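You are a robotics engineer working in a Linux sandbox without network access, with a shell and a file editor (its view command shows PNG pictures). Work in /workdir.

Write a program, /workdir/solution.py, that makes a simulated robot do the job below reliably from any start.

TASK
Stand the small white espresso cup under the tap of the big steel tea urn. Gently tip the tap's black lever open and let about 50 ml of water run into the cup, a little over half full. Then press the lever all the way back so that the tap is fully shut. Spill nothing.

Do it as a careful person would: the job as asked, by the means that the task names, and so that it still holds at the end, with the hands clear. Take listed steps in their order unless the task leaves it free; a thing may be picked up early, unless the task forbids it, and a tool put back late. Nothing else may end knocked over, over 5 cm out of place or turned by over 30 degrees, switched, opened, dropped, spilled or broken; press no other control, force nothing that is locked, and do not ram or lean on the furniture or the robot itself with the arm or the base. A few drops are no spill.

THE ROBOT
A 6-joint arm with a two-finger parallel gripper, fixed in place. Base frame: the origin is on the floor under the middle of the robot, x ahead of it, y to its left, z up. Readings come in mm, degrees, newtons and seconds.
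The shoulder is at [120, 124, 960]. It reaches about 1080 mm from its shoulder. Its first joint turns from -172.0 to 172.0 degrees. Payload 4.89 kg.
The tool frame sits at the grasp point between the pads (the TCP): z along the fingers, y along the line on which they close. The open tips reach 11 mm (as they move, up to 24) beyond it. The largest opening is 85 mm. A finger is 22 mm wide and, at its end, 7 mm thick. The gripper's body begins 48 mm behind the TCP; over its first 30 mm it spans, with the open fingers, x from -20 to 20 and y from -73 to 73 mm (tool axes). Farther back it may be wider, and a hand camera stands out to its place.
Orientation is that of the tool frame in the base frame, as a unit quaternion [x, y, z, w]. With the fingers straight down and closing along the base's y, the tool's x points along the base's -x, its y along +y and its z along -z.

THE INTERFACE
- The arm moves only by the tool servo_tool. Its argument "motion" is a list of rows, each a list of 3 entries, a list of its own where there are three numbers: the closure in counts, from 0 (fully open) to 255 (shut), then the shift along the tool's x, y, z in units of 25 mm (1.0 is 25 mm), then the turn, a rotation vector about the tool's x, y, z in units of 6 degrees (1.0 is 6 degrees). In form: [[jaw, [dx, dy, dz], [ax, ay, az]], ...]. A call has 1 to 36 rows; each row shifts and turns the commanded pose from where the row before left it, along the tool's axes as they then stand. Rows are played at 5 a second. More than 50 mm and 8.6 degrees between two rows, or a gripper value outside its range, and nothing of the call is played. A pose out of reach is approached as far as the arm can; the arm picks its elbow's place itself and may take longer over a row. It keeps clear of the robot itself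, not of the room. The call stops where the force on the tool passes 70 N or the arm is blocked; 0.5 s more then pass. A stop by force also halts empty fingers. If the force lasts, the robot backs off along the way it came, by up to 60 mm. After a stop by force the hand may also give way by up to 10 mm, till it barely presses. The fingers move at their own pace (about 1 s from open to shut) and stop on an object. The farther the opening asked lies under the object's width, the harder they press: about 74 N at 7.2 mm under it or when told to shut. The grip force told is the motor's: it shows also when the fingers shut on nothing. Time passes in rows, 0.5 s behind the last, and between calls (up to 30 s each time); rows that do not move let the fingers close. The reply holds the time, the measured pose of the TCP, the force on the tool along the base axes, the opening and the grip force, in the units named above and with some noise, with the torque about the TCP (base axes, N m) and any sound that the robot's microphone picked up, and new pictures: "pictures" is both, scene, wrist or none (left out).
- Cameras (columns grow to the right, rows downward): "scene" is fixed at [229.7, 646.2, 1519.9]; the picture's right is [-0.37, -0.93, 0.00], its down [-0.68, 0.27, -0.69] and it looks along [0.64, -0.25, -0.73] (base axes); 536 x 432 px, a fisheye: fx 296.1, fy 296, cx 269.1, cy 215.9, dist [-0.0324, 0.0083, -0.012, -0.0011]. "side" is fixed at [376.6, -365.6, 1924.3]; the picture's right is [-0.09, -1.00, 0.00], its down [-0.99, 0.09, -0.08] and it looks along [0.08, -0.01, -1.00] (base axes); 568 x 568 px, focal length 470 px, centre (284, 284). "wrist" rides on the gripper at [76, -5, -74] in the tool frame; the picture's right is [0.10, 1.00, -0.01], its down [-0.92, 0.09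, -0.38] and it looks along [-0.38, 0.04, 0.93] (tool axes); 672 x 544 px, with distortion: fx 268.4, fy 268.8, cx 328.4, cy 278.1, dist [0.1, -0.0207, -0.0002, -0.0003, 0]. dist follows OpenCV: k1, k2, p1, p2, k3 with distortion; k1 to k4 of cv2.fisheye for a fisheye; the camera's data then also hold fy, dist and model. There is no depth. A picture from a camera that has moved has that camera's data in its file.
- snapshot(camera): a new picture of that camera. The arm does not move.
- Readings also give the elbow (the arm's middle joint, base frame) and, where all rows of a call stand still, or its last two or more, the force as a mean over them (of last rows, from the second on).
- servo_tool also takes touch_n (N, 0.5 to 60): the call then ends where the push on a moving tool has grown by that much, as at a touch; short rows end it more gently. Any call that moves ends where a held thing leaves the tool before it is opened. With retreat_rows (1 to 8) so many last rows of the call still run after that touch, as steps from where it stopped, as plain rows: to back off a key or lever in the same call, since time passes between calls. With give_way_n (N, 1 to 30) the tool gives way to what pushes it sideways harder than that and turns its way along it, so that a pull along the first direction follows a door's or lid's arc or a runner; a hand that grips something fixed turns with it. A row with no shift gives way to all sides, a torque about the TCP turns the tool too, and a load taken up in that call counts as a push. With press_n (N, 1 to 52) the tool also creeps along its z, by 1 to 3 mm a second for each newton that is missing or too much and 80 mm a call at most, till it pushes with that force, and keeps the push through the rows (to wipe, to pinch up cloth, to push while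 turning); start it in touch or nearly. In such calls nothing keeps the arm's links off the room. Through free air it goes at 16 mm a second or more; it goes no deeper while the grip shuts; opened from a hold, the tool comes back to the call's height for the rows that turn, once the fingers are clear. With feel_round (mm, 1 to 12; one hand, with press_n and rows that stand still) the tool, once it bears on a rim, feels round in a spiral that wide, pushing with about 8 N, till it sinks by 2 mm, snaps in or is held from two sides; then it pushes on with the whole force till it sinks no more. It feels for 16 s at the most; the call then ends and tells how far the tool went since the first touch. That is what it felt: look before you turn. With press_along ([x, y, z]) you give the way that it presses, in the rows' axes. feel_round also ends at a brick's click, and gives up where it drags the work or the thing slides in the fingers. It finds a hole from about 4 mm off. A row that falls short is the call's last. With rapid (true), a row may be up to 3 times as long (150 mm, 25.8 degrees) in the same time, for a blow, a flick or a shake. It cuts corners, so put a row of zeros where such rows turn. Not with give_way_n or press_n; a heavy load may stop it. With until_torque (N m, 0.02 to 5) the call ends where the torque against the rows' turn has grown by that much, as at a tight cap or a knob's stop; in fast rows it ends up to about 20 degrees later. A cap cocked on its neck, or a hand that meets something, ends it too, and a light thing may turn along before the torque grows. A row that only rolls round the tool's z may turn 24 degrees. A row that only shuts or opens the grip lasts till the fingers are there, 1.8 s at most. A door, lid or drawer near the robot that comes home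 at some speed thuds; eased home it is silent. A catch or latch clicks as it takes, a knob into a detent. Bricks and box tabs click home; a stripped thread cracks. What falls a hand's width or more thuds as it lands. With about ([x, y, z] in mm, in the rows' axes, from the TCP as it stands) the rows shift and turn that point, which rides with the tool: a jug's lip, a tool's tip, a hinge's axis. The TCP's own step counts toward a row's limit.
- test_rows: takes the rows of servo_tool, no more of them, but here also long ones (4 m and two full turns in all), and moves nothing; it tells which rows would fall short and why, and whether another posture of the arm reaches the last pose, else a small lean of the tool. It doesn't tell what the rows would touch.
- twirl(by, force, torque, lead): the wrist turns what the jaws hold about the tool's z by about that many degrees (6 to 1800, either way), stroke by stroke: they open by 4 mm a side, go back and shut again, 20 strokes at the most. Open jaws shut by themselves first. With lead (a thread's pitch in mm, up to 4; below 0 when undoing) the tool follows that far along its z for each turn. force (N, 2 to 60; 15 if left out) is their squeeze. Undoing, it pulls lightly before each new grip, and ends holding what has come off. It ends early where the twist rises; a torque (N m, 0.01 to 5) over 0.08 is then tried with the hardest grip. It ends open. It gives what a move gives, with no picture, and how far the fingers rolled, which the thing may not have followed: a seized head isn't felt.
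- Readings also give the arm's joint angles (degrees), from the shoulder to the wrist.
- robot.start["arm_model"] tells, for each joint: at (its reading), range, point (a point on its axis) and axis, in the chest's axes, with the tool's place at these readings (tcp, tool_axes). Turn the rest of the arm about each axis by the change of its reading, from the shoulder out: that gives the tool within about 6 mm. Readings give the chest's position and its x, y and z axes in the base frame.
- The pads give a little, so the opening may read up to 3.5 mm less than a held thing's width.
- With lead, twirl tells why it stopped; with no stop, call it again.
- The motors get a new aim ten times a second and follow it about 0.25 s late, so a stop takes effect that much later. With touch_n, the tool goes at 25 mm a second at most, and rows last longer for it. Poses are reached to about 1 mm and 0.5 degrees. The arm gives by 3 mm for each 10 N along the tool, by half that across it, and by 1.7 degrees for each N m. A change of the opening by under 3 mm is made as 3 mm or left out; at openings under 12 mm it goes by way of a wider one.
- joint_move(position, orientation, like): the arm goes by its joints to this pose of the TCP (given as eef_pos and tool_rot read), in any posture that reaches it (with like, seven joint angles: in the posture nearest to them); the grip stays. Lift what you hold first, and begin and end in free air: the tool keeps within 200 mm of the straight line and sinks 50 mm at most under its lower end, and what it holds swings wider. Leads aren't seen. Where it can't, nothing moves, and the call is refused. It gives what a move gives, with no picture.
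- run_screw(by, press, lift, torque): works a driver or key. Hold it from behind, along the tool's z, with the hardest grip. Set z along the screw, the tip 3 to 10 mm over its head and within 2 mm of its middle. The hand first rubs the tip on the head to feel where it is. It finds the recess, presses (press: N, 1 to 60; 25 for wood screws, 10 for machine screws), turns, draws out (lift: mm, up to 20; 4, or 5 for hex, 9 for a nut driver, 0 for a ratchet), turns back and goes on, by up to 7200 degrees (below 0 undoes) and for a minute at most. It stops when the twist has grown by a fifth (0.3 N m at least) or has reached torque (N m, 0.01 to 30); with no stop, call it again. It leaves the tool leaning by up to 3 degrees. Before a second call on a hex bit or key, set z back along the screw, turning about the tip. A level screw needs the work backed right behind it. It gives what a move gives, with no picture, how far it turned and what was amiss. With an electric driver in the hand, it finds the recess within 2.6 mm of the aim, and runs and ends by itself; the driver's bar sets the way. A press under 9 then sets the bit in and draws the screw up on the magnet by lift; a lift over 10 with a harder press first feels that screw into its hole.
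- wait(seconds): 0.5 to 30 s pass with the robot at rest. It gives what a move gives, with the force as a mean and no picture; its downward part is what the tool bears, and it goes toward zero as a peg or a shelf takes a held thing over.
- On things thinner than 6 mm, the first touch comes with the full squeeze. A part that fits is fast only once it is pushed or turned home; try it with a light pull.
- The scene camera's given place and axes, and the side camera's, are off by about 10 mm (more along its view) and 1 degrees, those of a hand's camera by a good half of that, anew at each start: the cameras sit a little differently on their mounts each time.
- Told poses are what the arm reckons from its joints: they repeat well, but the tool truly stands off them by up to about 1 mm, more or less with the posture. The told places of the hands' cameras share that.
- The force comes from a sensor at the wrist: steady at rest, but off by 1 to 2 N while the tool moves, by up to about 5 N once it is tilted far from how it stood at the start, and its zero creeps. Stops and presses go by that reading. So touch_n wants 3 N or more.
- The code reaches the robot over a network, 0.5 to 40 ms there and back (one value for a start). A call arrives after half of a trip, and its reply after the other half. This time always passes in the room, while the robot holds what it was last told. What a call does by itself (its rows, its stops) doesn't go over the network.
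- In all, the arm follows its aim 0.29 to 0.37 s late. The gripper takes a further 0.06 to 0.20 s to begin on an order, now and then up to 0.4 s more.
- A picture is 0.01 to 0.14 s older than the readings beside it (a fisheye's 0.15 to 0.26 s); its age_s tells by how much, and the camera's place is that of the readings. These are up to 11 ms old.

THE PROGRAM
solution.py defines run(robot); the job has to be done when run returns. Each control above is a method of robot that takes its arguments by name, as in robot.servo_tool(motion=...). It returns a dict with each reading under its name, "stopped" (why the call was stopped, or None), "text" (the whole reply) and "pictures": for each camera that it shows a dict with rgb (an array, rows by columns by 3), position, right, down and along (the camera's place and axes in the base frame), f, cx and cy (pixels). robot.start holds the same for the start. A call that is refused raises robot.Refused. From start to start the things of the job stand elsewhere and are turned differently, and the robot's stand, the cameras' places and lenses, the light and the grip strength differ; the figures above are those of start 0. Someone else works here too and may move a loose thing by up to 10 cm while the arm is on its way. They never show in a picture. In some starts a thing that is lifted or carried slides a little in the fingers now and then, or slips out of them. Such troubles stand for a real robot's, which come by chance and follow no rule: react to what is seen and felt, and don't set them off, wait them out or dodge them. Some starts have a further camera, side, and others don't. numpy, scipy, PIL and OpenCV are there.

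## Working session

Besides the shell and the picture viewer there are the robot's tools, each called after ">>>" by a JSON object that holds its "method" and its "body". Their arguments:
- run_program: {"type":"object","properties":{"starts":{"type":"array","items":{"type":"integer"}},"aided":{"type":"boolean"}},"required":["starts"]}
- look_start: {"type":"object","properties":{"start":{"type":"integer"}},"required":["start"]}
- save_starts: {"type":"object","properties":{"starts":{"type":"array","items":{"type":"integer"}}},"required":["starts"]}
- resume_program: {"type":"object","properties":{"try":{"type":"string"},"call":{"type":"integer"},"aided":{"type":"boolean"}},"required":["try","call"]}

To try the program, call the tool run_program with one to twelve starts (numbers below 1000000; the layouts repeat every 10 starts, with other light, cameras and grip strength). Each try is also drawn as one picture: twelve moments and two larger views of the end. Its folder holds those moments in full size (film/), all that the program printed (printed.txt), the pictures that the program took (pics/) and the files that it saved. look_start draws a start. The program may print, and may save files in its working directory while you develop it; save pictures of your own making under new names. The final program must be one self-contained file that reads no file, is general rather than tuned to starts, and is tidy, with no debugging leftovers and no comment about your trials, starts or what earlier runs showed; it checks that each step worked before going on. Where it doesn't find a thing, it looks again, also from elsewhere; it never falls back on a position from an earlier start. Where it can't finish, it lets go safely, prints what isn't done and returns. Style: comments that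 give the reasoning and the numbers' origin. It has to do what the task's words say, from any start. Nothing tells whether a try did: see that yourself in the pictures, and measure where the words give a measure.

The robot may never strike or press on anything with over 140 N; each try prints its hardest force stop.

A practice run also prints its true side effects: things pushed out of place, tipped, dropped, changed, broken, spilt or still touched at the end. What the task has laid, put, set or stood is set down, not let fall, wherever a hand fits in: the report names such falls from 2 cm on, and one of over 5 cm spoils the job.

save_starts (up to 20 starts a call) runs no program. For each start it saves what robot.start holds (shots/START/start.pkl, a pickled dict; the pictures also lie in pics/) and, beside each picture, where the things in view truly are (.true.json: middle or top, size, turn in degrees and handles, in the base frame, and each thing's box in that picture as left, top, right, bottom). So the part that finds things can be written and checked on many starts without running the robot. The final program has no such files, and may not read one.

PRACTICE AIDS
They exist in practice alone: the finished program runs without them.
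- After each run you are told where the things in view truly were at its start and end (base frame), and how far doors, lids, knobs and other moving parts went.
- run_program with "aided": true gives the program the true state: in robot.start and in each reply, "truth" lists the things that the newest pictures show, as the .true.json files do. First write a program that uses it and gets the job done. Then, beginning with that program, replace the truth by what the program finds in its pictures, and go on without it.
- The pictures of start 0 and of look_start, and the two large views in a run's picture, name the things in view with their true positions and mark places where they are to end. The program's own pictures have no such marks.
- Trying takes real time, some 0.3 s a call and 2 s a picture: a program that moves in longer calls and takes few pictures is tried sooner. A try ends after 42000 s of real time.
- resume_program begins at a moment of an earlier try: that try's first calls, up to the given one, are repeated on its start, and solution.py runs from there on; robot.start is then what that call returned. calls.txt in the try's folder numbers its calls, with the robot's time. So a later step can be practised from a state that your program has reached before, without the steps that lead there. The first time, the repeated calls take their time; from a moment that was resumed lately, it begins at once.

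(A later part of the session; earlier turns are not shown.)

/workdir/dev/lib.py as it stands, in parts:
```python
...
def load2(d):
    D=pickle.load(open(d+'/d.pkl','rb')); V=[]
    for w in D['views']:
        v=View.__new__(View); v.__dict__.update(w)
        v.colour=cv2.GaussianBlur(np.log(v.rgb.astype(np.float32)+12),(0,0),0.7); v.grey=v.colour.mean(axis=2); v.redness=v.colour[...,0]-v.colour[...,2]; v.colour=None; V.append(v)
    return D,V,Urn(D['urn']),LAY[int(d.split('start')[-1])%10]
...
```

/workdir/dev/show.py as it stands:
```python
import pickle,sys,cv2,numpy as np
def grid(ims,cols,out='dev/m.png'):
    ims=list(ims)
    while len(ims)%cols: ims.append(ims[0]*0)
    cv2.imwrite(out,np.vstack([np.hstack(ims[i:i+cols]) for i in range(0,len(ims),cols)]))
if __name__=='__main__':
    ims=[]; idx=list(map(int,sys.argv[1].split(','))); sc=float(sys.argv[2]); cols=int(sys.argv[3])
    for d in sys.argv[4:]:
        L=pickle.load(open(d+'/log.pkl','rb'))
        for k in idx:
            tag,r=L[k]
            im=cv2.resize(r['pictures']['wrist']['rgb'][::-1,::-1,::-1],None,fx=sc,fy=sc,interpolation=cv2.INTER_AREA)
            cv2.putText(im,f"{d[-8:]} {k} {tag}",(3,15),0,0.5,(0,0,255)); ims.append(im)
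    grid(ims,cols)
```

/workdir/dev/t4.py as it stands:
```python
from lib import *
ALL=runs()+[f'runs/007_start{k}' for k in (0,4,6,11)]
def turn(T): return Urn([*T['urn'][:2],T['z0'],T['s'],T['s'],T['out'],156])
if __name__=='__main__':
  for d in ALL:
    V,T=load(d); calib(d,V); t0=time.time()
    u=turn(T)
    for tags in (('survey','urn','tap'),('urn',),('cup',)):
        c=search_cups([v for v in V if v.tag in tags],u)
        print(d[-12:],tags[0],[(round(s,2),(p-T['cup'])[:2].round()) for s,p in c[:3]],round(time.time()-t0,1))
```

```bash
cd /workdir && timeout 100 python dev/moves.py 'runs/034*'; ls runs/034_start69; cut -c1-260 runs/034_start69/log.txt | sed -n 1,400p | grep -n -v snap | sed -n 30,110p
```

```text
034_start44
034_start60
   MOVED 74 dir-head 106 dir-handle -73 dyaw -1 tilt 0->0 hand over rim 75->19 
034_start61
034_start62
034_start63
   MOVED 78 dir-head 1 dir-handle -143 dyaw 5 tilt 0->16 hand over rim 75->21 
   held tilt 16->1 w 63.1 
034_start65
   MOVED 50 dir-head 69 dir-handle 112 dyaw 1 tilt 0->0 hand over rim 134->79 
034_start66
034_start67
034_start68
034_start69
   MOVED 60 dir-head 41 dir-handle -106 dyaw -18 tilt 0->80 hand over rim 74->18 
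calls.txt
d.pkl
film
film.png
log.txt
pics
printed.txt
solution.py
43:55 101.2 2  [535.3, -545.8, 1115.1] [-0.2, 0.2, -0.6] 85.1 0.1 
45:58 107.9 30  [393.3, -524.6, 1113.8] [0.3, -0.2, -0.5] 85.1 0.0 
47:61 130.1 35  [308.6, -379.3, 1099.9] [0.6, 0.8, -1.4] 85.1 0.0 
49:64 133.1 12  [254.0, -380.5, 1099.0] [0.7, 1.4, -1.1] 85.1 0.0 
51:67 136.4 13  [226.8, -428.5, 1098.6] [0.9, 1.2, -0.8] 85.1 0.0 
53:== 136.4 v17 find_cup [3] [ 274.5 -407.2  948.7] w 0.99 h 26.0 lean 0 s 2.13 off 321.2
54:71 174.3 36  [265.4, -409.7, 1165.4] [-0.1, 0.6, -1.5] 85.1 0.1 [([290.0, -399.0, 924.0], 28.0, 0, [896.0, 952.0]), 0.0]
55:72 182.1 36  [277.6, -401.8, 1025.7] [0.6, 0.6, -0.7] 85.1 0.1 [([290.0, -399.0, 924.0], 28.0, 0, [896.0, 952.0]), 0.0]
56:== 182.1 v17 begin_plan plan m 3.2 c 6.3 handle 145.0 appr [ 276.9 -402.8 1025.7 -119.    80.     0. ] way [array([ 276.9, -402.8,  962.7, -119. ,   52. ,    0. ]), array([ 474.5, -513.8,  962.7,   -3.9,   52. ,    0. ]), array([ 312.1, -706.1,  962.7,   -3.9,
58:== 182.1 v18 cup_has_stayed True 
59:74 185.6 13  [276.3, -402.4, 969.5] [0.6, 0.2, -0.4] 85.1 0.0 [([303.0, -458.0, 916.0], 10.0, 80, [867.0, 965.0]), 0.0]
61:== 185.6 v19 cup_has_stayed False 
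62:76 187.1 3  [276.3, -402.4, 969.5] [0.4, 0.5, -0.1] 85.1 0.1 
63:77 190.7 15  [282.4, -392.3, 1038.5] [0.7, 0.6, -1.4] 85.1 0.1 [([303.0, -458.0, 916.0], 10.0, 80, [867.0, 965.0]), 0.0]
64:== 190.7 v19 let_go None 
65:79 194.4 15  [308.5, -380.3, 1098.3] [0.5, 1.3, -1.0] 85.1 0.1 [([303.0, -458.0, 916.0], 10.0, 80, [867.0, 965.0]), 0.0]
67:82 197.5 12  [253.8, -381.5, 1098.7] [0.2, 0.8, -0.6] 85.1 0.2 [([303.0, -458.0, 916.0], 10.0, 80, [867.0, 965.0]), 0.0]
69:85 200.8 13  [225.6, -429.3, 1098.7] [0.4, 0.7, -0.3] 85.1 0.1 [([303.0, -458.0, 916.0], 10.0, 80, [867.0, 965.0]), 0.0]
71:88 228.9 21  [316.4, -389.1, 1099.0] [0.7, 1.1, -1.4] 85.1 0.0 [([303.0, -458.0, 916.0], 10.0, 80, [867.0, 965.0]), 0.0]
73:91 232.0 12  [261.7, -390.3, 1098.9] [0.4, 1.5, -1.0] 85.1 0.0 [([303.0, -458.0, 916.0], 10.0, 80, [867.0, 965.0]), 0.0]
75:94 235.3 13  [234.6, -438.9, 1098.7] [0.6, 1.1, -1.3] 85.1 0.1 [([303.0, -458.0, 916.0], 10.0, 80, [867.0, 965.0]), 0.0]
77:97 246.3 36  [407.4, -481.7, 1107.8] [0.0, 1.2, -0.5] 85.1 0.1 [([303.0, -458.0, 916.0], 10.0, 80, [867.0, 965.0]), 0.0]
78:98 253.1 31  [551.1, -516.0, 1115.4] [0.2, 0.3, -0.3] 85.1 0.0 [([303.0, -458.0, 916.0], 10.0, 80, [867.0, 965.0]), 0.0]
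80:101 259.4 28  [422.0, -492.3, 1114.4] [0.3, 0.0, -0.6] 85.1 0.0 [([303.0, -458.0, 916.0], 10.0, 80, [867.0, 965.0]), 0.0]
82:104 266.1 30  [280.6, -523.5, 1115.9] [0.2, 0.3, -0.8] 85.1 0.0 [([303.0, -458.0, 916.0], 10.0, 80, [867.0, 965.0]), 0.0]
84:107 272.8 30  [161.0, -602.3, 1114.3] [0.2, 0.5, -0.6] 85.1 0.1 [([303.0, -458.0, 916.0], 10.0, 80, [867.0, 965.0]), 0.0]
86:110 279.1 28  [90.4, -712.9, 1115.4] [-0.1, 0.3, -0.4] 85.1 0.0 [([303.0, -458.0, 916.0], 10.0, 80, [867.0, 965.0]), 0.0]
88:113 292.0 36  [206.1, -577.8, 1107.2] [-0.5, 0.5, -0.2] 85.1 0.0 [([303.0, -458.0, 916.0], 10.0, 80, [867.0, 965.0]), 0.0]
89:114 299.8 36  [324.0, -442.0, 1099.1] [-0.1, 0.9, -1.2] 85.1 0.0 [([303.0, -458.0, 916.0], 10.0, 80, [867.0, 965.0]), 0.0]
90:115 301.4 5  [335.8, -427.6, 1099.1] [0.4, 1.3, -1.3] 85.1 0.1 [([303.0, -458.0, 916.0], 10.0, 80, [867.0, 965.0]), 0.0]
92:118 304.6 12  [281.9, -427.1, 1098.9] [0.2, 1.0, -1.0] 85.1 0.0 [([303.0, -458.0, 916.0], 10.0, 80, [867.0, 965.0]), 0.0]
94:121 307.9 13  [253.8, -476.8, 1098.8] [-0.1, 1.3, -0.6] 85.1 0.0 [([303.0, -458.0, 916.0], 10.0, 80, [867.0, 965.0]), 0.0]
96:124 318.8 36  [94.5, -555.9, 1098.8] [0.2, 1.0, -0.5] 85.1 0.1 [([303.0, -458.0, 916.0], 10.0, 80, [867.0, 965.0]), 0.0]
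97:125 325.4 30  [-34.4, -619.5, 1099.6] [0.5, 1.5, -1.7] 85.1 0.0 [([303.0, -458.0, 916.0], 10.0, 80, [867.0, 965.0]), 0.0]
99:127 test would fall short: row 3 (row 3: the arm would meet the robot's body; short by 19.0 mm and 10.0 degrees; no clear posture reaches the last pose from here; it does with the tool turned by [3.0, 14.0, -5
100:128 test would fall short: row 6, 7, 8, 9 (row 6: the arm would meet the robot's body; short by 19.0 mm and 10.0 degrees; no clear posture reaches the last pose from here; it does with the tool turned by [3.0,
101:129 test would fall short: row 7, 8, 9, 12, 13, 14, 16, 17 (row 7: the arm would meet the robot's body; short by 9.0 mm and 1.0 degrees; no clear posture reaches the last pose from here; it does with the tool 
102:130 test would fall short: row 4, 5, 6, 9, 10, 11, 14 (row 4: the arm would meet the robot's body; short by 10.0 mm and 1.0 degrees; no clear posture reaches the last pose from here; it does with the tool turn
103:131 test would fall short: row 3, 4, 5, 6 (row 3: the arm would meet the robot's body; short by 14.0 mm and 9.0 degrees; no clear posture reaches the last pose from here)
104:132 test would fall short: row 6, 7, 8, 9, 10, 11, 12 (row 6: the arm would meet the robot's body; short by 14.0 mm and 9.0 degrees; no clear posture reaches the last pose from here)
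105:133 test would fall short: row 7, 8, 9, 10, 11, 12, 13, 14, 15, 16, 17, 18 (row 7: the arm would meet the robot's body; short by 20.0 mm and 4.0 degrees; no clear posture reaches the last pose from here)
106:134 test would fall short: row 4, 5, 6, 7, 8, 9, 10, 11, 12, 13, 14, 15 (row 4: the arm would meet the robot's body; short by 23.0 mm and 4.0 degrees; no clear posture reaches the last pose from here)
107:136 333.5 36  [133.9, -559.2, 1103.3] [0.1, 0.9, -1.0] 85.1 0.0 [([303.0, -458.0, 916.0], 10.0, 80, [867.0, 965.0]), 0.0]
108:137 341.4 36  [302.5, -500.7, 1107.6] [-0.1, 0.5, -0.6] 85.1 0.0 [([303.0, -458.0, 916.0], 10.0, 80, [867.0, 965.0]), 0.0]
109:138 349.2 36  [471.7, -440.3, 1110.5] [0.0, 0.6, 0.1] 85.1 0.0 [([303.0, -458.0, 916.0], 10.0, 80, [867.0, 965.0]), 0.0]
110:139 356.4 33  [620.6, -387.3, 1116.2] [-0.9, 0.2, -0.1] 85.1 0.1 [([303.0, -458.0, 916.0], 10.0, 80, [867.0, 965.0]), 0.0]
112:142 364.4 36  [446.2, -355.9, 1114.5] [-0.3, 0.6, -0.7] 85.1 0.1 [([303.0, -458.0, 916.0], 10.0, 80, [867.0, 965.0]), 0.0]
113:143 365.6 3  [436.8, -353.4, 1114.7] [0.2, 0.3, -0.4] 85.1 0.0 [([303.0, -458.0, 916.0], 10.0, 80, [867.0, 965.0]), 0.0]
115:146 373.5 36  [263.5, -395.9, 1115.4] [-0.8, -0.3, 0.1] 85.1 0.1 [([303.0, -458.0, 916.0], 10.0, 80, [867.0, 965.0]), 0.0]
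116:147 375.7 8  [228.8, -405.1, 1114.3] [-0.4, 0.2, -0.8] 85.1 0.1 [([303.0, -458.0, 916.0], 10.0, 80, [867.0, 965.0]), 0.0]
118:150 383.6 36  [78.6, -498.6, 1115.6] [0.1, 0.1, -0.7] 85.1 0.0 [([303.0, -458.0, 916.0], 10.0, 80, [867.0, 965.0]), 0.0]
119:151 385.9 8  [48.5, -516.7, 1114.5] [0.7, 0.2, -0.7] 85.1 0.0 [([303.0, -458.0, 916.0], 10.0, 80, [867.0, 965.0]), 0.0]
121:153 test would fall short: row 5, 6, 7 (row 5: the arm would meet the robot's body; short by 4.0 mm and 0.0 degrees; no clear posture reaches the last pose from here; it does with the tool turned by [2.0, 15.0
122:154 test would fall short: row 7, 8, 9 (row 7: the arm would meet the robot's body; short by 6.0 mm and 0.0 degrees; no clear posture reaches the last pose from here; it does with the tool turned by [2.0, 15.0
123:155 test would fall short: row 5, 11, 12, 13 (row 5: the arm would meet the robot's body; short by 18.0 mm and 1.0 degrees; no clear posture reaches the last pose from here; it does with the tool turned by [2.
124:156 test would fall short: row 4, 10, 11, 12 (row 4: the arm would meet the robot's body; short by 22.0 mm and 1.0 degrees; no clear posture reaches the last pose from here; it does with the tool turned by [2.
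125:find_cup RAISED Unfinished("the espresso cup wasn't found")
126:stand_cup RAISED Unfinished("the espresso cup wasn't found")
127:158 397.6 36  [177.2, -434.0, 1209.6] [-0.6, 0.7, -1.4] 85.1 0.1 [([303.0, -458.0, 916.0], 10.0, 80, [867.0, 965.0]), 0.0]
128:159 405.4 36  [305.6, -352.5, 1302.9] [-0.1, 1.1, -1.7] 85.1 0.1 [([303.0, -458.0, 916.0], 10.0, 80, [867.0, 965.0]), 0.0]
129:160 406.7 3  [312.6, -347.8, 1310.1] [0.1, 0.8, -1.0] 85.1 0.0 [([303.0, -458.0, 916.0], 10.0, 80, [867.0, 965.0]), 0.0]
130:== 406.7 v38 stand_clear None 
131:162 407.9 3  [312.5, -347.8, 1310.1] [0.0, 0.8, -0.9] 85.1 0.1 
133:165 410.0 7  [396.1, -268.0, 1310.1] [-0.2, 0.7, -2.1] 85.1 0.2 
135:168 412.1 7  [455.9, -169.4, 1310.1] [-0.3, 1.1, -0.9] 85.1 0.2 
137:171 414.1 7  [486.2, -57.5, 1310.1] [-1.1, 0.6, -0.2] 85.1 0.1 
139:174 416.2 7  [485.8, 57.7, 1310.0] [-0.8, 0.0, -0.9] 85.1 0.1 
141:177 418.2 7  [455.2, 168.7, 1309.8] [-1.0, -0.7, -0.2] 85.1 0.0 
143:180 420.3 7  [395.5, 268.1, 1310.0] [-1.0, -0.9, -0.2] 85.1 0.0 
145:183 422.4 7  [312.4, 347.9, 1309.4] [-0.6, -1.3, -0.6] 85.1 0.1 
147:185 test would fall short: row 19, 20, 21, 22, 23, 24, 25, 26, 27, 28, 29, 30, 31, 32, 33 (row 19: the arm would meet the robot's body; short by 16.0 mm and 2.0 degrees; another posture of the arm reaches the 
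148:186 test would fall short: row 20, 21, 22, 23, 24, 25, 26, 27, 28, 29, 30, 31, 32, 33, 34 (row 20: the arm would meet the robot's body; short by 16.0 mm and 2.0 degrees; another posture of the arm reaches the 
149:187 test would fall short: row 10, 11, 12, 13, 14, 15, 16 (row 10: the arm can't take that pose from this posture; short by 22.0 mm and 3.0 degrees; another posture of the arm reaches the last pose)
150:188 test would fall short: row 9, 10, 11, 12, 13, 14, 15 (row 9: the arm can't take that pose from this posture; short by 22.0 mm and 3.0 degrees; another posture of the arm reaches the last pose)
151:190 434.2 36  [310.6, 168.8, 1294.1] [-0.9, -0.9, -0.6] 85.1 0.0 
152:191 442.1 36  [309.3, -10.4, 1275.9] [-0.6, 0.6, 0.0] 85.1 0.0 
153:192 449.9 36  [304.9, -189.1, 1260.0] [-0.5, 1.1, -1.1] 85.1 0.0 
154:193 457.7 36  [303.5, -368.3, 1243.7] [0.2, 2.1, -2.1] 85.1 0.0 
155:194 465.1 34  [302.8, -532.4, 1228.4] [0.1, 3.3, -2.7] 85.1 0.1 
157:197 471.8 30  [424.4, -483.9, 1170.4] [-0.5, 1.3, -0.5] 85.1 0.0 
159:200 481.1 36  [319.8, -625.1, 1142.1] [0.2, 2.0, -0.5] 85.1 0.1 
```

```bash
cd /workdir && cat dev/lib.py dev/moves.py dev/sub.py; cat runs/034_start69/printed.txt | head -30
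```

```text
import sys,glob,pickle,time
sys.path.insert(0,'dev')
from data import runs,layouts
from show import grid
exec(compile(''.join(open(f).read() for f in sorted(glob.glob('src/p*.py'))),'ALL','exec'))
np.set_printoptions(precision=2,suppress=True,linewidth=220)
LAY=layouts()
def load(d):
    L=pickle.load(open(d+'/log.pkl','rb')); fix=np.zeros(6); r=L[0][1]
    v=View(r['pictures']['wrist'],fix); R=Rotation.from_quat(r['tool_rot']).as_matrix()
    m=hand_mask(v,R.T@(v.place-r['eef_pos']),R.T@v.axes)
    V=[]
    for tag,r in L:
        v=View(r['pictures']['wrist'],fix,m); v.tag=tag; v.reply=r; V.append(v)
    def remask():
        v=V[0]; r=L[0][1]; m[:]=hand_mask(v,R.T@(v.place-r['eef_pos']),R.T@v.axes)
    V[0].remask=remask
    return V,LAY[int(d.split('start')[-1])%10]
def overlay(v,pts,centre,half=60,s=4,gain=True):
    c=np.round(v.project(np.asarray(centre,float))).astype(int)
    M=np.array([[s,0,s*(half-c[0])],[0,s,s*(half-c[1])]],float)
    im=cv2.warpAffine(np.ascontiguousarray(v.rgb[:,:,::-1]),M,(2*half*s,2*half*s),flags=cv2.INTER_CUBIC)
    if gain: im=np.clip(im*(250/max(np.percentile(im,99.5),1)),0,255).astype(np.uint8)
    for p in v.project(np.asarray(pts,float).reshape(-1,3)):
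        q=M@[p[0],p[1],1]; cv2.circle(im,(int(round(q[0])),int(round(q[1]))),1,(0,0,255),-1)
    return np.ascontiguousarray(im[::-1,::-1])

def calib(d,V):
    import os
    f='dev/cache/'+d.replace('/','_')+'.npy'
    if os.path.exists(f): V[0].fix[:]=np.load(f)
    else: calibrate([v for v in V if v.reply.get('width',85)>80][:16]); np.save(f,V[0].fix)
    V[0].remask()

def load2(d):
    D=pickle.load(open(d+'/d.pkl','rb')); V=[]
    for w in D['views']:
        v=View.__new__(View); v.__dict__.update(w)
        v.colour=cv2.GaussianBlur(np.log(v.rgb.astype(np.float32)+12),(0,0),0.7); v.grey=v.colour.mean(axis=2); v.redness=v.colour[...,0]-v.colour[...,2]; v.colour=None; V.append(v)
    return D,V,Urn(D['urn']),LAY[int(d.split('start')[-1])%10]
def thumbs(V,idx,sc=0.5,cols=5):
    ims=[]
    for k in idx:
        im=cv2.resize(V[k].rgb[::-1,::-1,::-1],None,fx=sc,fy=sc,interpolation=cv2.INTER_AREA); cv2.putText(im,str(k),(3,15),0,.5,(0,0,255)); ims.append(im)
    return ims

def pics(d,idx):
    import json
    D,V,u,T=load2(d); out=[]
    for k in idx:
        p=json.load(open(f'{d}/pics/{k:03d}_wrist.json')); p['rgb']=cv2.imread(f'{d}/pics/{k:03d}_wrist.png')[:,:,::-1].copy()
        out.append(View(p,V[0].fix,V[0].hand))
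    return out,u

def replay(d,n):
    import json
    fix=np.zeros(6); V=[]
    for f in sorted(glob.glob(d+'/pics/*_wrist.json'),key=lambda f:int(f.split('/')[-1].split('_')[0])):
        p=json.load(open(f)); p['rgb']=cv2.imread(f[:-4]+'png')[:,:,::-1].copy()
        if V and np.linalg.norm(V[-1].told_place-p['position'])<1: continue
        V.append(View(p,fix,V[0].hand if V else None))
        if len(V)>n: break
    return V
def showmap(room,things,u,cup,poses=(),views=None):
    im=np.full((700,700,3),255,np.uint8); c=(u.under_tap+cup.rim)/2
    if views is not None:
        y,x=np.mgrid[0:700,0:700]; P=np.stack([c[0]+x-350.,c[1]-y+350.,u.counter+0*x],-1)
        g=np.nanmedian([v.sample(P) for v in views],axis=0); im[:]=np.nan_to_num(np.exp(g)-12).clip(0,255)[...,None]
    f=lambda p:(int(p[0]-c[0]+350),int(c[1]-p[1]+350))
    for p in things[np.argsort(things[:,2])]:
        h=(p[2]-u.counter)/150; cv2.circle(im,f(p),3,(int(255*(1-h)),int(200*(1-abs(2*h-1))),int(255*h)),-1)
    cv2.circle(im,f(u.foot),113,(0,0,0)); cv2.circle(im,f(u.under_tap),12,(0,0,0)); cv2.circle(im,f(cup.rim),30,(0,150,0))
    for p in poses: cv2.line(im,f(p),f(backed(p,242)),(255,0,255),2)
    return im
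import re,glob,sys,numpy as np,ast
for d in sorted(sum([glob.glob(a) for a in sys.argv[1:]],[])):
    try: L=open(d+'/log.txt').read().split('\n')
    except: continue
    last=None; hand=None; head=None; ev=[]
    for l in L:
        m=re.search(r'appr \[([^\]]*)\]',l)
        if m: head=float(m[1].split()[3])
        h=re.search(r'(\[[-\d., ]+\]) \[[-\d., ]+\] ([\d.]+) ([\d.]+)',l)
        m=re.search(r'\[(\(\[.*?\]\))',l); ph=hand
        if h: hand=ast.literal_eval(h[1]); w=float(h[2])
        if m:
            c=ast.literal_eval(m[1])
            if last and hand:
                dv=np.array(c[0])-last[0][0]
                if w>80 and last[1]>80 and np.linalg.norm(dv)>4: ev.append(f"   MOVED {np.linalg.norm(dv[:2]):.0f} dir-head {(np.degrees(np.arctan2(dv[1],dv[0]))-(head or 0)+180)%360-180:.0f} dir-handle {(np.degrees(np.arctan2(dv[1],dv[0]))-last[0][1]+180)%360-180:.0f} dyaw {c[1]-last[0][1]:.0f} tilt {last[0][2]}->{c[2]} hand over rim {ph[2]-last[0][3][1]:.0f}->{hand[2]-last[0][3][1]:.0f} {'STOP' if 'stopped' in l else ''}")
                if w<80 and abs(c[2]-last[0][2])>1: ev.append(f"   held tilt {last[0][2]}->{c[2]} w {w} {l[8:110] if 'stopped' in l else ''}")
                if w>80 and last[1]<80 and c[2]: ev.append(f"   released -> {c[2]}")
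            last=(c,w if hand else 85)
    print(d[5:],*ev,sep='\n' if ev else '')
def sub(p,*pairs):
    s=open(p).read()
    for a,b in pairs:
        assert s.count(a)==1,(p,a,s.count(a)); s=s.replace(a,b)
    open(p,'w').write(s)
Not done: standing the cup under the tap and drawing the water; the espresso cup wasn't found.
```

```bash
cd /workdir && cat > dev/t40.py <<'E'
exec(open('dev/lib.py').read())
D,V,u,T=load2('runs/034_start69')
print(len(V))
ims=[]
for k in (17,18,19,20,21,22):
    im=V[k].rgb[::-1,::-1,::-1].copy(); cv2.putText(im,str(k),(3,15),0,.5,(0,0,255)); ims.append(im)
grid(ims,3)
E
timeout 100 python dev/t40.py; cat dev/show.py; timeout 100 python dev/moves.py 'runs/0[123]*' | grep -B1 MOVED | cut -c1-120
```

```text
34
import pickle,sys,cv2,numpy as np
def grid(ims,cols,out='dev/m.png'):
    ims=list(ims)
    while len(ims)%cols: ims.append(ims[0]*0)
    cv2.imwrite(out,np.vstack([np.hstack(ims[i:i+cols]) for i in range(0,len(ims),cols)]))
if __name__=='__main__':
    ims=[]; idx=list(map(int,sys.argv[1].split(','))); sc=float(sys.argv[2]); cols=int(sys.argv[3])
    for d in sys.argv[4:]:
        L=pickle.load(open(d+'/log.pkl','rb'))
        for k in idx:
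            tag,r=L[k]
            im=cv2.resize(r['pictures']['wrist']['rgb'][::-1,::-1,::-1],None,fx=sc,fy=sc,interpolation=cv2.INTER_AREA)
            cv2.putText(im,f"{d[-8:]} {k} {tag}",(3,15),0,0.5,(0,0,255)); ims.append(im)
    grid(ims,cols)
017_start23
   MOVED 58 dir-head -67 dir-handle 151 dyaw 0 tilt 0->16 hand over rim 76->20 
--
018_start26
   MOVED 78 dir-head 58 dir-handle -84 dyaw -1 tilt 0->0 hand over rim 76->20 
--
031_start39
   MOVED 89 dir-head 93 dir-handle -52 dyaw -23 tilt 0->80 hand over rim 76->20 
--
034_start60
   MOVED 74 dir-head 106 dir-handle -73 dyaw -1 tilt 0->0 hand over rim 75->19 
--
034_start63
   MOVED 78 dir-head 1 dir-handle -143 dyaw 5 tilt 0->16 hand over rim 75->21 
--
034_start65
   MOVED 50 dir-head 69 dir-handle 112 dyaw 1 tilt 0->0 hand over rim 134->79 
--
034_start69
   MOVED 60 dir-head 41 dir-handle -106 dyaw -18 tilt 0->80 hand over rim 74->18 
```

View /workdir/dev/m.png

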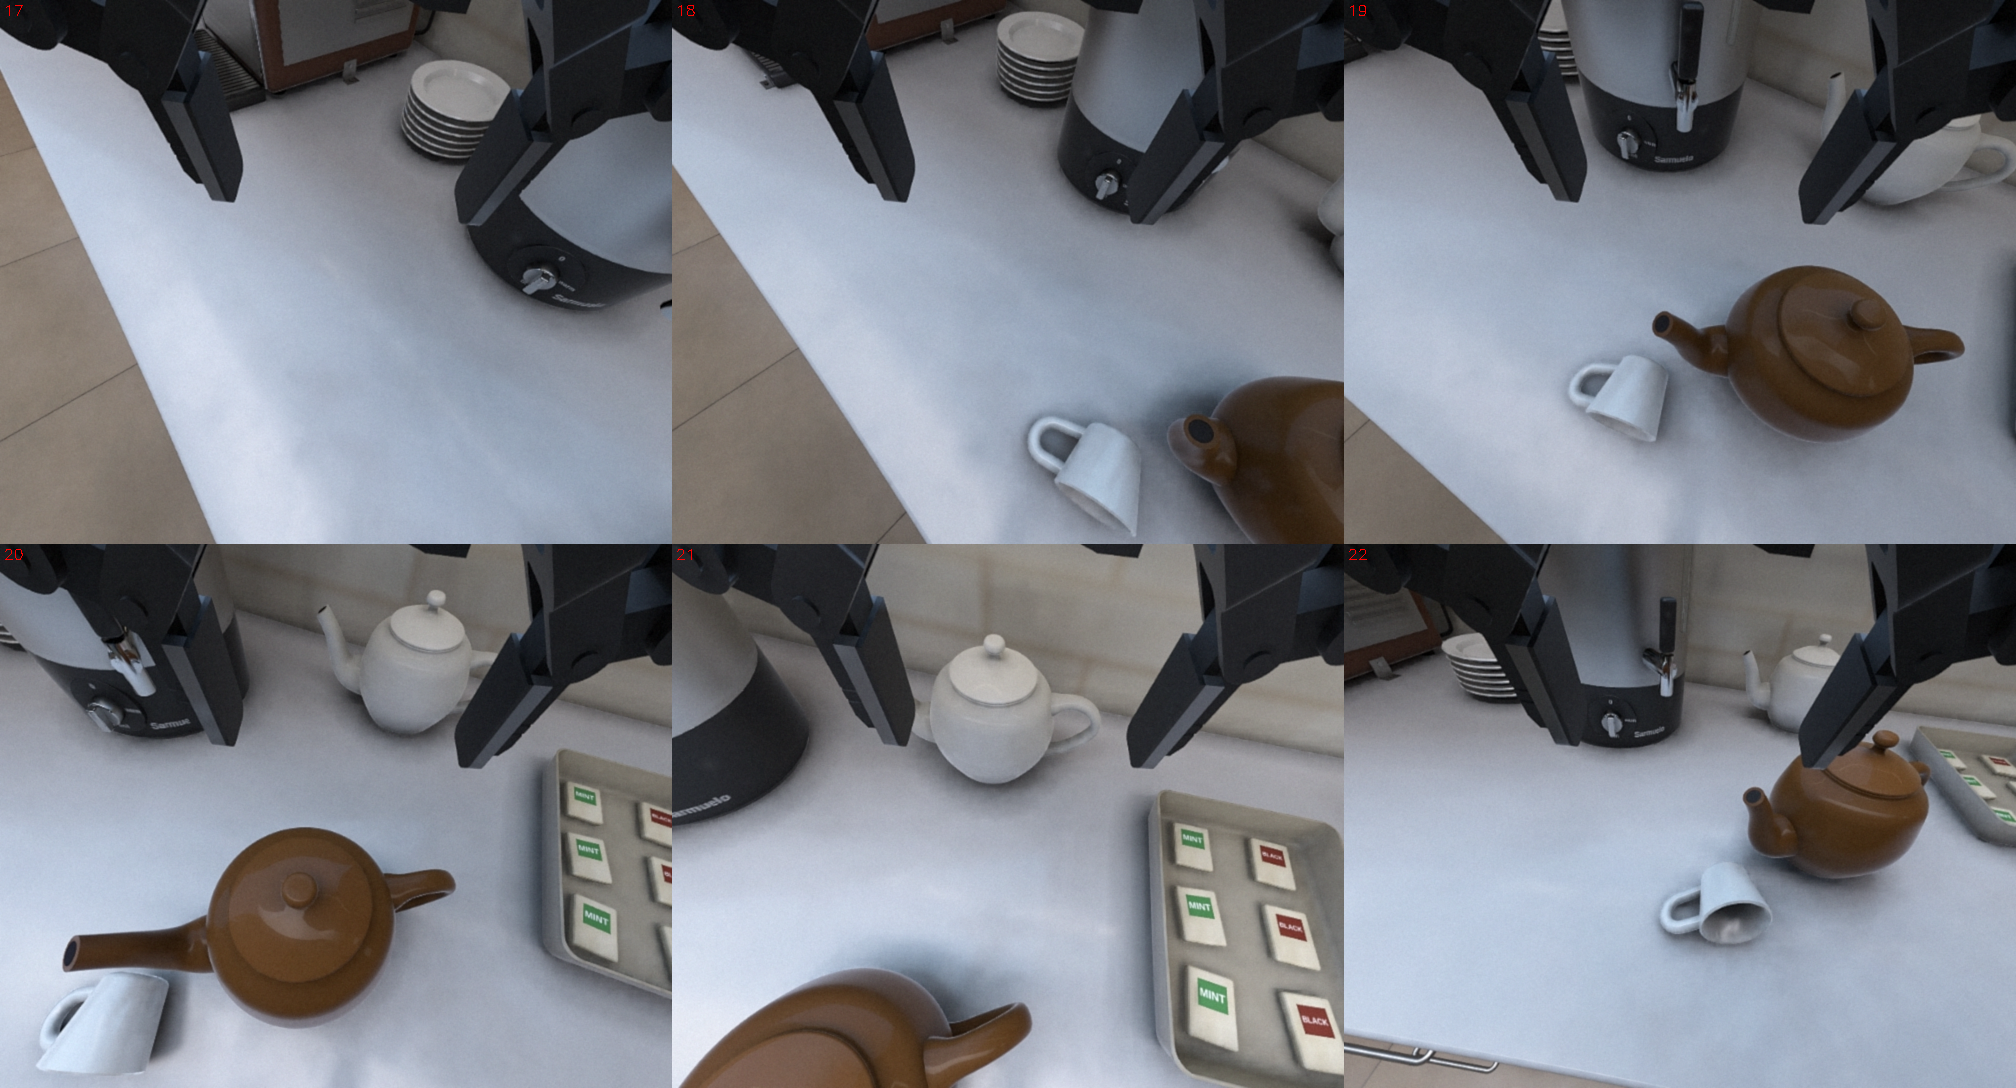

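```bash
cd /workdir && cp -r src dev/src_034 && cat dev/mc.py; echo ------; cat dev/mc2.py; cat dev/data.py; sed -n 60,90p runs/034_start69/calls.txt | cut -c1-150; grep -n "80, \[" runs/031_start39/log.txt | head -5 | cut -c1-200
```

```text
from lib import *
from t4 import ALL,turn
from t7 import cam,desc
part=int(sys.argv[1]); N=int(sys.argv[2]); done=set()
for d in ALL:
    k=int(d.split('start')[-1])%10
    if k in done or k%2!=part: continue
    done.add(k); rng=np.random.default_rng(k)
    V,T=load(d); calib(d,V); u=turn(T); t0=time.time()
    W=[v for v in V if v.tag!='near']; cup0=SimpleNamespace(rim=T['cup']-1.5*UP,handle=T['handle'],lean=0,toward=0)
    P,spots=map_things(W,u,cup0); room=Room(u,cam(V),P); ms=[]
    while len(ms)<N:
        rim=ring(cup0.rim,rng.uniform(40,100),rng.uniform(0,360)); h=rng.uniform(0,360)
        c=SimpleNamespace(rim=rim,handle=h,toward=h,lean=16*(rng.random()<.35))
        B=ring(rim,[0,55],h,-15)
        if min((room.urn.query(B)[0]-[36,19]).min(),(room.things.query(B)[0]-[36,19]).min())<0 or np.linalg.norm((spots-rim)[:,:2],axis=1).min()>70: continue
        pl=carries(room,u,c,spots); m=pl[0].margin if pl else -99
        if m<0:
            pl=best_first(pl+turnings(room,u,c))
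            print(k,'hard',rim,round(h),c.lean,round(m,1),desc(pl[0],u),'carry' if np.linalg.norm((pl[0].way[-1][:3]-u.under_tap)[:2])<25 else 'turn',flush=True)
        ms.append(m)
    print(k,np.sort(np.round(ms)),round((time.time()-t0)/N,1),flush=True)
------
# cup carried as planned, then found leaning under the tap: is there a plan?
from lib import *
from t4 import ALL,turn
from t7 import cam,desc
part=int(sys.argv[1]); done=set()
for d in ALL:
    k=int(d.split('start')[-1])%10
    if k in done or k%2!=part: continue
    done.add(k)
    V,T=load(d); calib(d,V); u=turn(T); t0=time.time()
    W=[v for v in V if v.tag!='near']; cup0=SimpleNamespace(rim=T['cup']-1.5*UP,handle=T['handle'],lean=0,toward=0)
    P,spots=map_things(W,u,cup0); room=Room(u,cam(V),P)
    p=carries(room,u,cup0,spots)[0]; print(k,'first',desc(p,u),'handle ends',round(wrap(p.way[-1][3]+p.handle-u.facing)),round(time.time()-t0),flush=True)
    out=[]
    for rel in range(-135,136,15):
        h=u.facing+rel; rim=ring(u.under_tap+3*u.out,13,h,57); c=SimpleNamespace(rim=rim,handle=h,toward=h,lean=16)
        pl=carries(room,u,c,spots); m=pl[0].margin if pl else -99; s=f'{rel}:{m:.0f}'
        if m<0:
            t=turnings(room,u,c); s+=f'/{t[0].margin:.0f}' if t else '/none'
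        out.append(s)
    print('   ',' '.join(out),flush=True)
import pickle,glob,math,re,os
import numpy as np
def H(d): return np.array([math.cos(math.radians(d)),math.sin(math.radians(d)),0])
def runs(pat='runs/008_start*'):
    return sorted(glob.glob(pat),key=lambda d:int(d.split('start')[-1]))
def layouts():
    if os.path.exists('dev/layouts.pkl'): return pickle.load(open('dev/layouts.pkl','rb'))
    out={}
    for d in runs():
        k=int(d.split('start')[-1])%10; T=out.setdefault(k,{'all':{}})
        for tag,r in pickle.load(open(d+'/log.pkl','rb')):
            for t in r['truth']:
                T['all'][(t['name'],tuple(np.round(np.array(t['centre'])/8)))]=t
                if t['name']=='espresso cup':
                    c=np.array(t['centre'])-(t['size'][0]-t['size'][1])/2*H(t['yaw']); c[2]=t['foot_top_z'][1]
                    T.update(cup=c,handle=t['yaw'],z0=t['foot_top_z'][0],cupr=t['size'][1]/2)
                if t['name']=='tea urn tap lever':
                    n=np.cross(t['axis'],[0,0,1]); T.update(pivot=np.array(t['pivot']),out=math.degrees(math.atan2(n[1],n[0])))
        T['s']=(T['pivot'][2]-T['z0'])/148; T['urn']=T['pivot']-156*T['s']*H(T['out'])
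    pickle.dump(out,open('dev/layouts.pkl','wb')); return out
if __name__=='__main__':
    np.set_printoptions(precision=1,suppress=True)
    for k,T in sorted(layouts().items()): print(k,{a:(round(b,3) if isinstance(b,float) else b) for a,b in T.items() if a!='all'})
60 122.5 s test_rows
61 130.1 s servo_tool
62 130.1 s snapshot
63 130.1 s test_rows
64 133.1 s servo_tool
65 133.2 s snapshot
66 133.2 s test_rows
67 136.4 s servo_tool
68 136.4 s snapshot
69 166.4 s test_rows
70 166.5 s test_rows
71 174.3 s servo_tool
72 182.1 s servo_tool
73 182.2 s snapshot
74 185.6 s servo_tool
75 185.6 s snapshot
76 187.1 s servo_tool
77 190.7 s servo_tool
78 190.8 s test_rows
79 194.4 s servo_tool
80 194.4 s snapshot
81 194.5 s test_rows
82 197.5 s servo_tool
83 197.5 s snapshot
84 197.6 s test_rows
85 200.8 s servo_tool
86 200.8 s snapshot
87 224.1 s test_rows
88 228.9 s servo_tool
89 228.9 s snapshot
90 229.0 s test_rows
51:65 161.4 13  [277.1, -403.4, 972.3] [-0.4, -0.1, 0.4] 85.1 0.0 [([371.0, -435.0, 916.0], 5.0, 80, [867.0, 965.0]), 0.0]
52:66 snap [([371.0, -435.0, 916.0], 5.0, 80, [867.0, 965.0]), 0.0]
55:68 166.8 16  [282.5, -391.9, 1041.9] [-0.3, -0.8, -0.4] 85.1 0.1 [([371.0, -435.0, 916.0], 5.0, 80, [867.0, 965.0]), 0.0]
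57:70 171.2 18  [322.2, -374.9, 1113.5] [-0.7, -0.5, -0.1] 85.1 0.1 [([371.0, -435.0, 916.0], 5.0, 80, [867.0, 965.0]), 0.0]
58:71 snap [([371.0, -435.0, 916.0], 5.0, 80, [867.0, 965.0]), 0.0]
```

```bash
cd /workdir && diff -r src dev/src_034 && echo same; cat dev/t7.py | head -30; head -12 dev/t4.py
```

```text
same
from lib import *
from t4 import ALL,turn
ims=[];ms=[]
JET=cv2.applyColorMap(np.arange(256,dtype=np.uint8)[None],cv2.COLORMAP_JET)[0].tolist()
def plot(P,T,u,size=400,sc=0.4):
    c=(T['cup']+u.under_tap)/2
    im=np.full((size,size,3),255,np.uint8); px=lambda p:(int(size/2-(p[1]-c[1])*sc),int(size/2-(p[0]-c[0])*sc))
    for p in P[np.argsort(P[:,2])]:
        h=(p[2]-T['z0'])/170; q=px(p); cv2.rectangle(im,(q[0]-2,q[1]-2),(q[0]+2,q[1]+2),JET[int(min(255,h*255))],-1)
    for (n,_),t in T['all'].items():
        if n in('teapot','saucer','espresso cup'):
            B=[np.array(t['centre'])+a*t['size'][0]/2*level(t['yaw'])+b*t['size'][1]/2*level(t['yaw']+90) for a,b in((1,1),(1,-1),(-1,-1),(-1,1))]
            cv2.polylines(im,[np.array([px(b) for b in B])],True,(0,0,0))
    cv2.circle(im,px(u.foot),int(113*sc),(0,0,0)); cv2.circle(im,px(u.under_tap),int(30*sc),(255,0,255))
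    return im
def cam(V):
    r=V[0].reply; R=Rotation.from_quat(r['tool_rot']).as_matrix(); return R.T@(V[0].place-r['eef_pos'])
def drawplan(im,T,u,pl,size=400,sc=0.4):
    c=(T['cup']+u.under_tap)/2; px=lambda p:(int(size/2-(p[1]-c[1])*sc),int(size/2-(p[0]-c[0])*sc))
    cv2.polylines(im,[np.array([px(p) for p in pl.way])],False,(0,160,0),2)
    for p in pl.way: cv2.line(im,px(p),px(p[:3]-180*level(p[3])),(200,0,200))
def desc(pl,u): return f"m {pl.margin:.1f} c {pl.cost:.1f} handle {pl.handle} twist {pl.way[0][3]-bearing(pl.way[0]):.0f} askew {wrap(pl.way[-1][3]-u.facing-180):.0f} pitch {pl.way[0][4]:.0f} steep {pl.approach[0][4]:.0f} n {len(pl.way)}"
if __name__=='__main__':
  for d in ALL:
    V,T=load(d); calib(d,V); u=turn(T); t0=time.time()
    W=[v for v in V if v.tag!='near']; cup=SimpleNamespace(rim=T['cup']-1.5*UP,handle=T['handle'],lean=0)
    P,spots=map_things(W,u,cup); room=Room(u,cam(V),P); pl=carries(room,u,cup,spots)[0]
    print(d,len(P),len(spots),round(time.time()-t0,1),desc(pl,u))
    im=plot(P,T,u); drawplan(im,T,u,pl); cv2.putText(im,d[-8:],(3,15),0,.5,(0,0,0)); ims.append(im)
  grid(ims,4)
from lib import *
ALL=runs()+[f'runs/007_start{k}' for k in (0,4,6,11)]
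def turn(T): return Urn([*T['urn'][:2],T['z0'],T['s'],T['s'],T['out'],156])
if __name__=='__main__':
  for d in ALL:
    V,T=load(d); calib(d,V); t0=time.time()
    u=turn(T)
    for tags in (('survey','urn','tap'),('urn',),('cup',)):
        c=search_cups([v for v in V if v.tag in tags],u)
        print(d[-12:],tags[0],[(round(s,2),(p-T['cup'])[:2].round()) for s,p in c[:3]],round(time.time()-t0,1))
```

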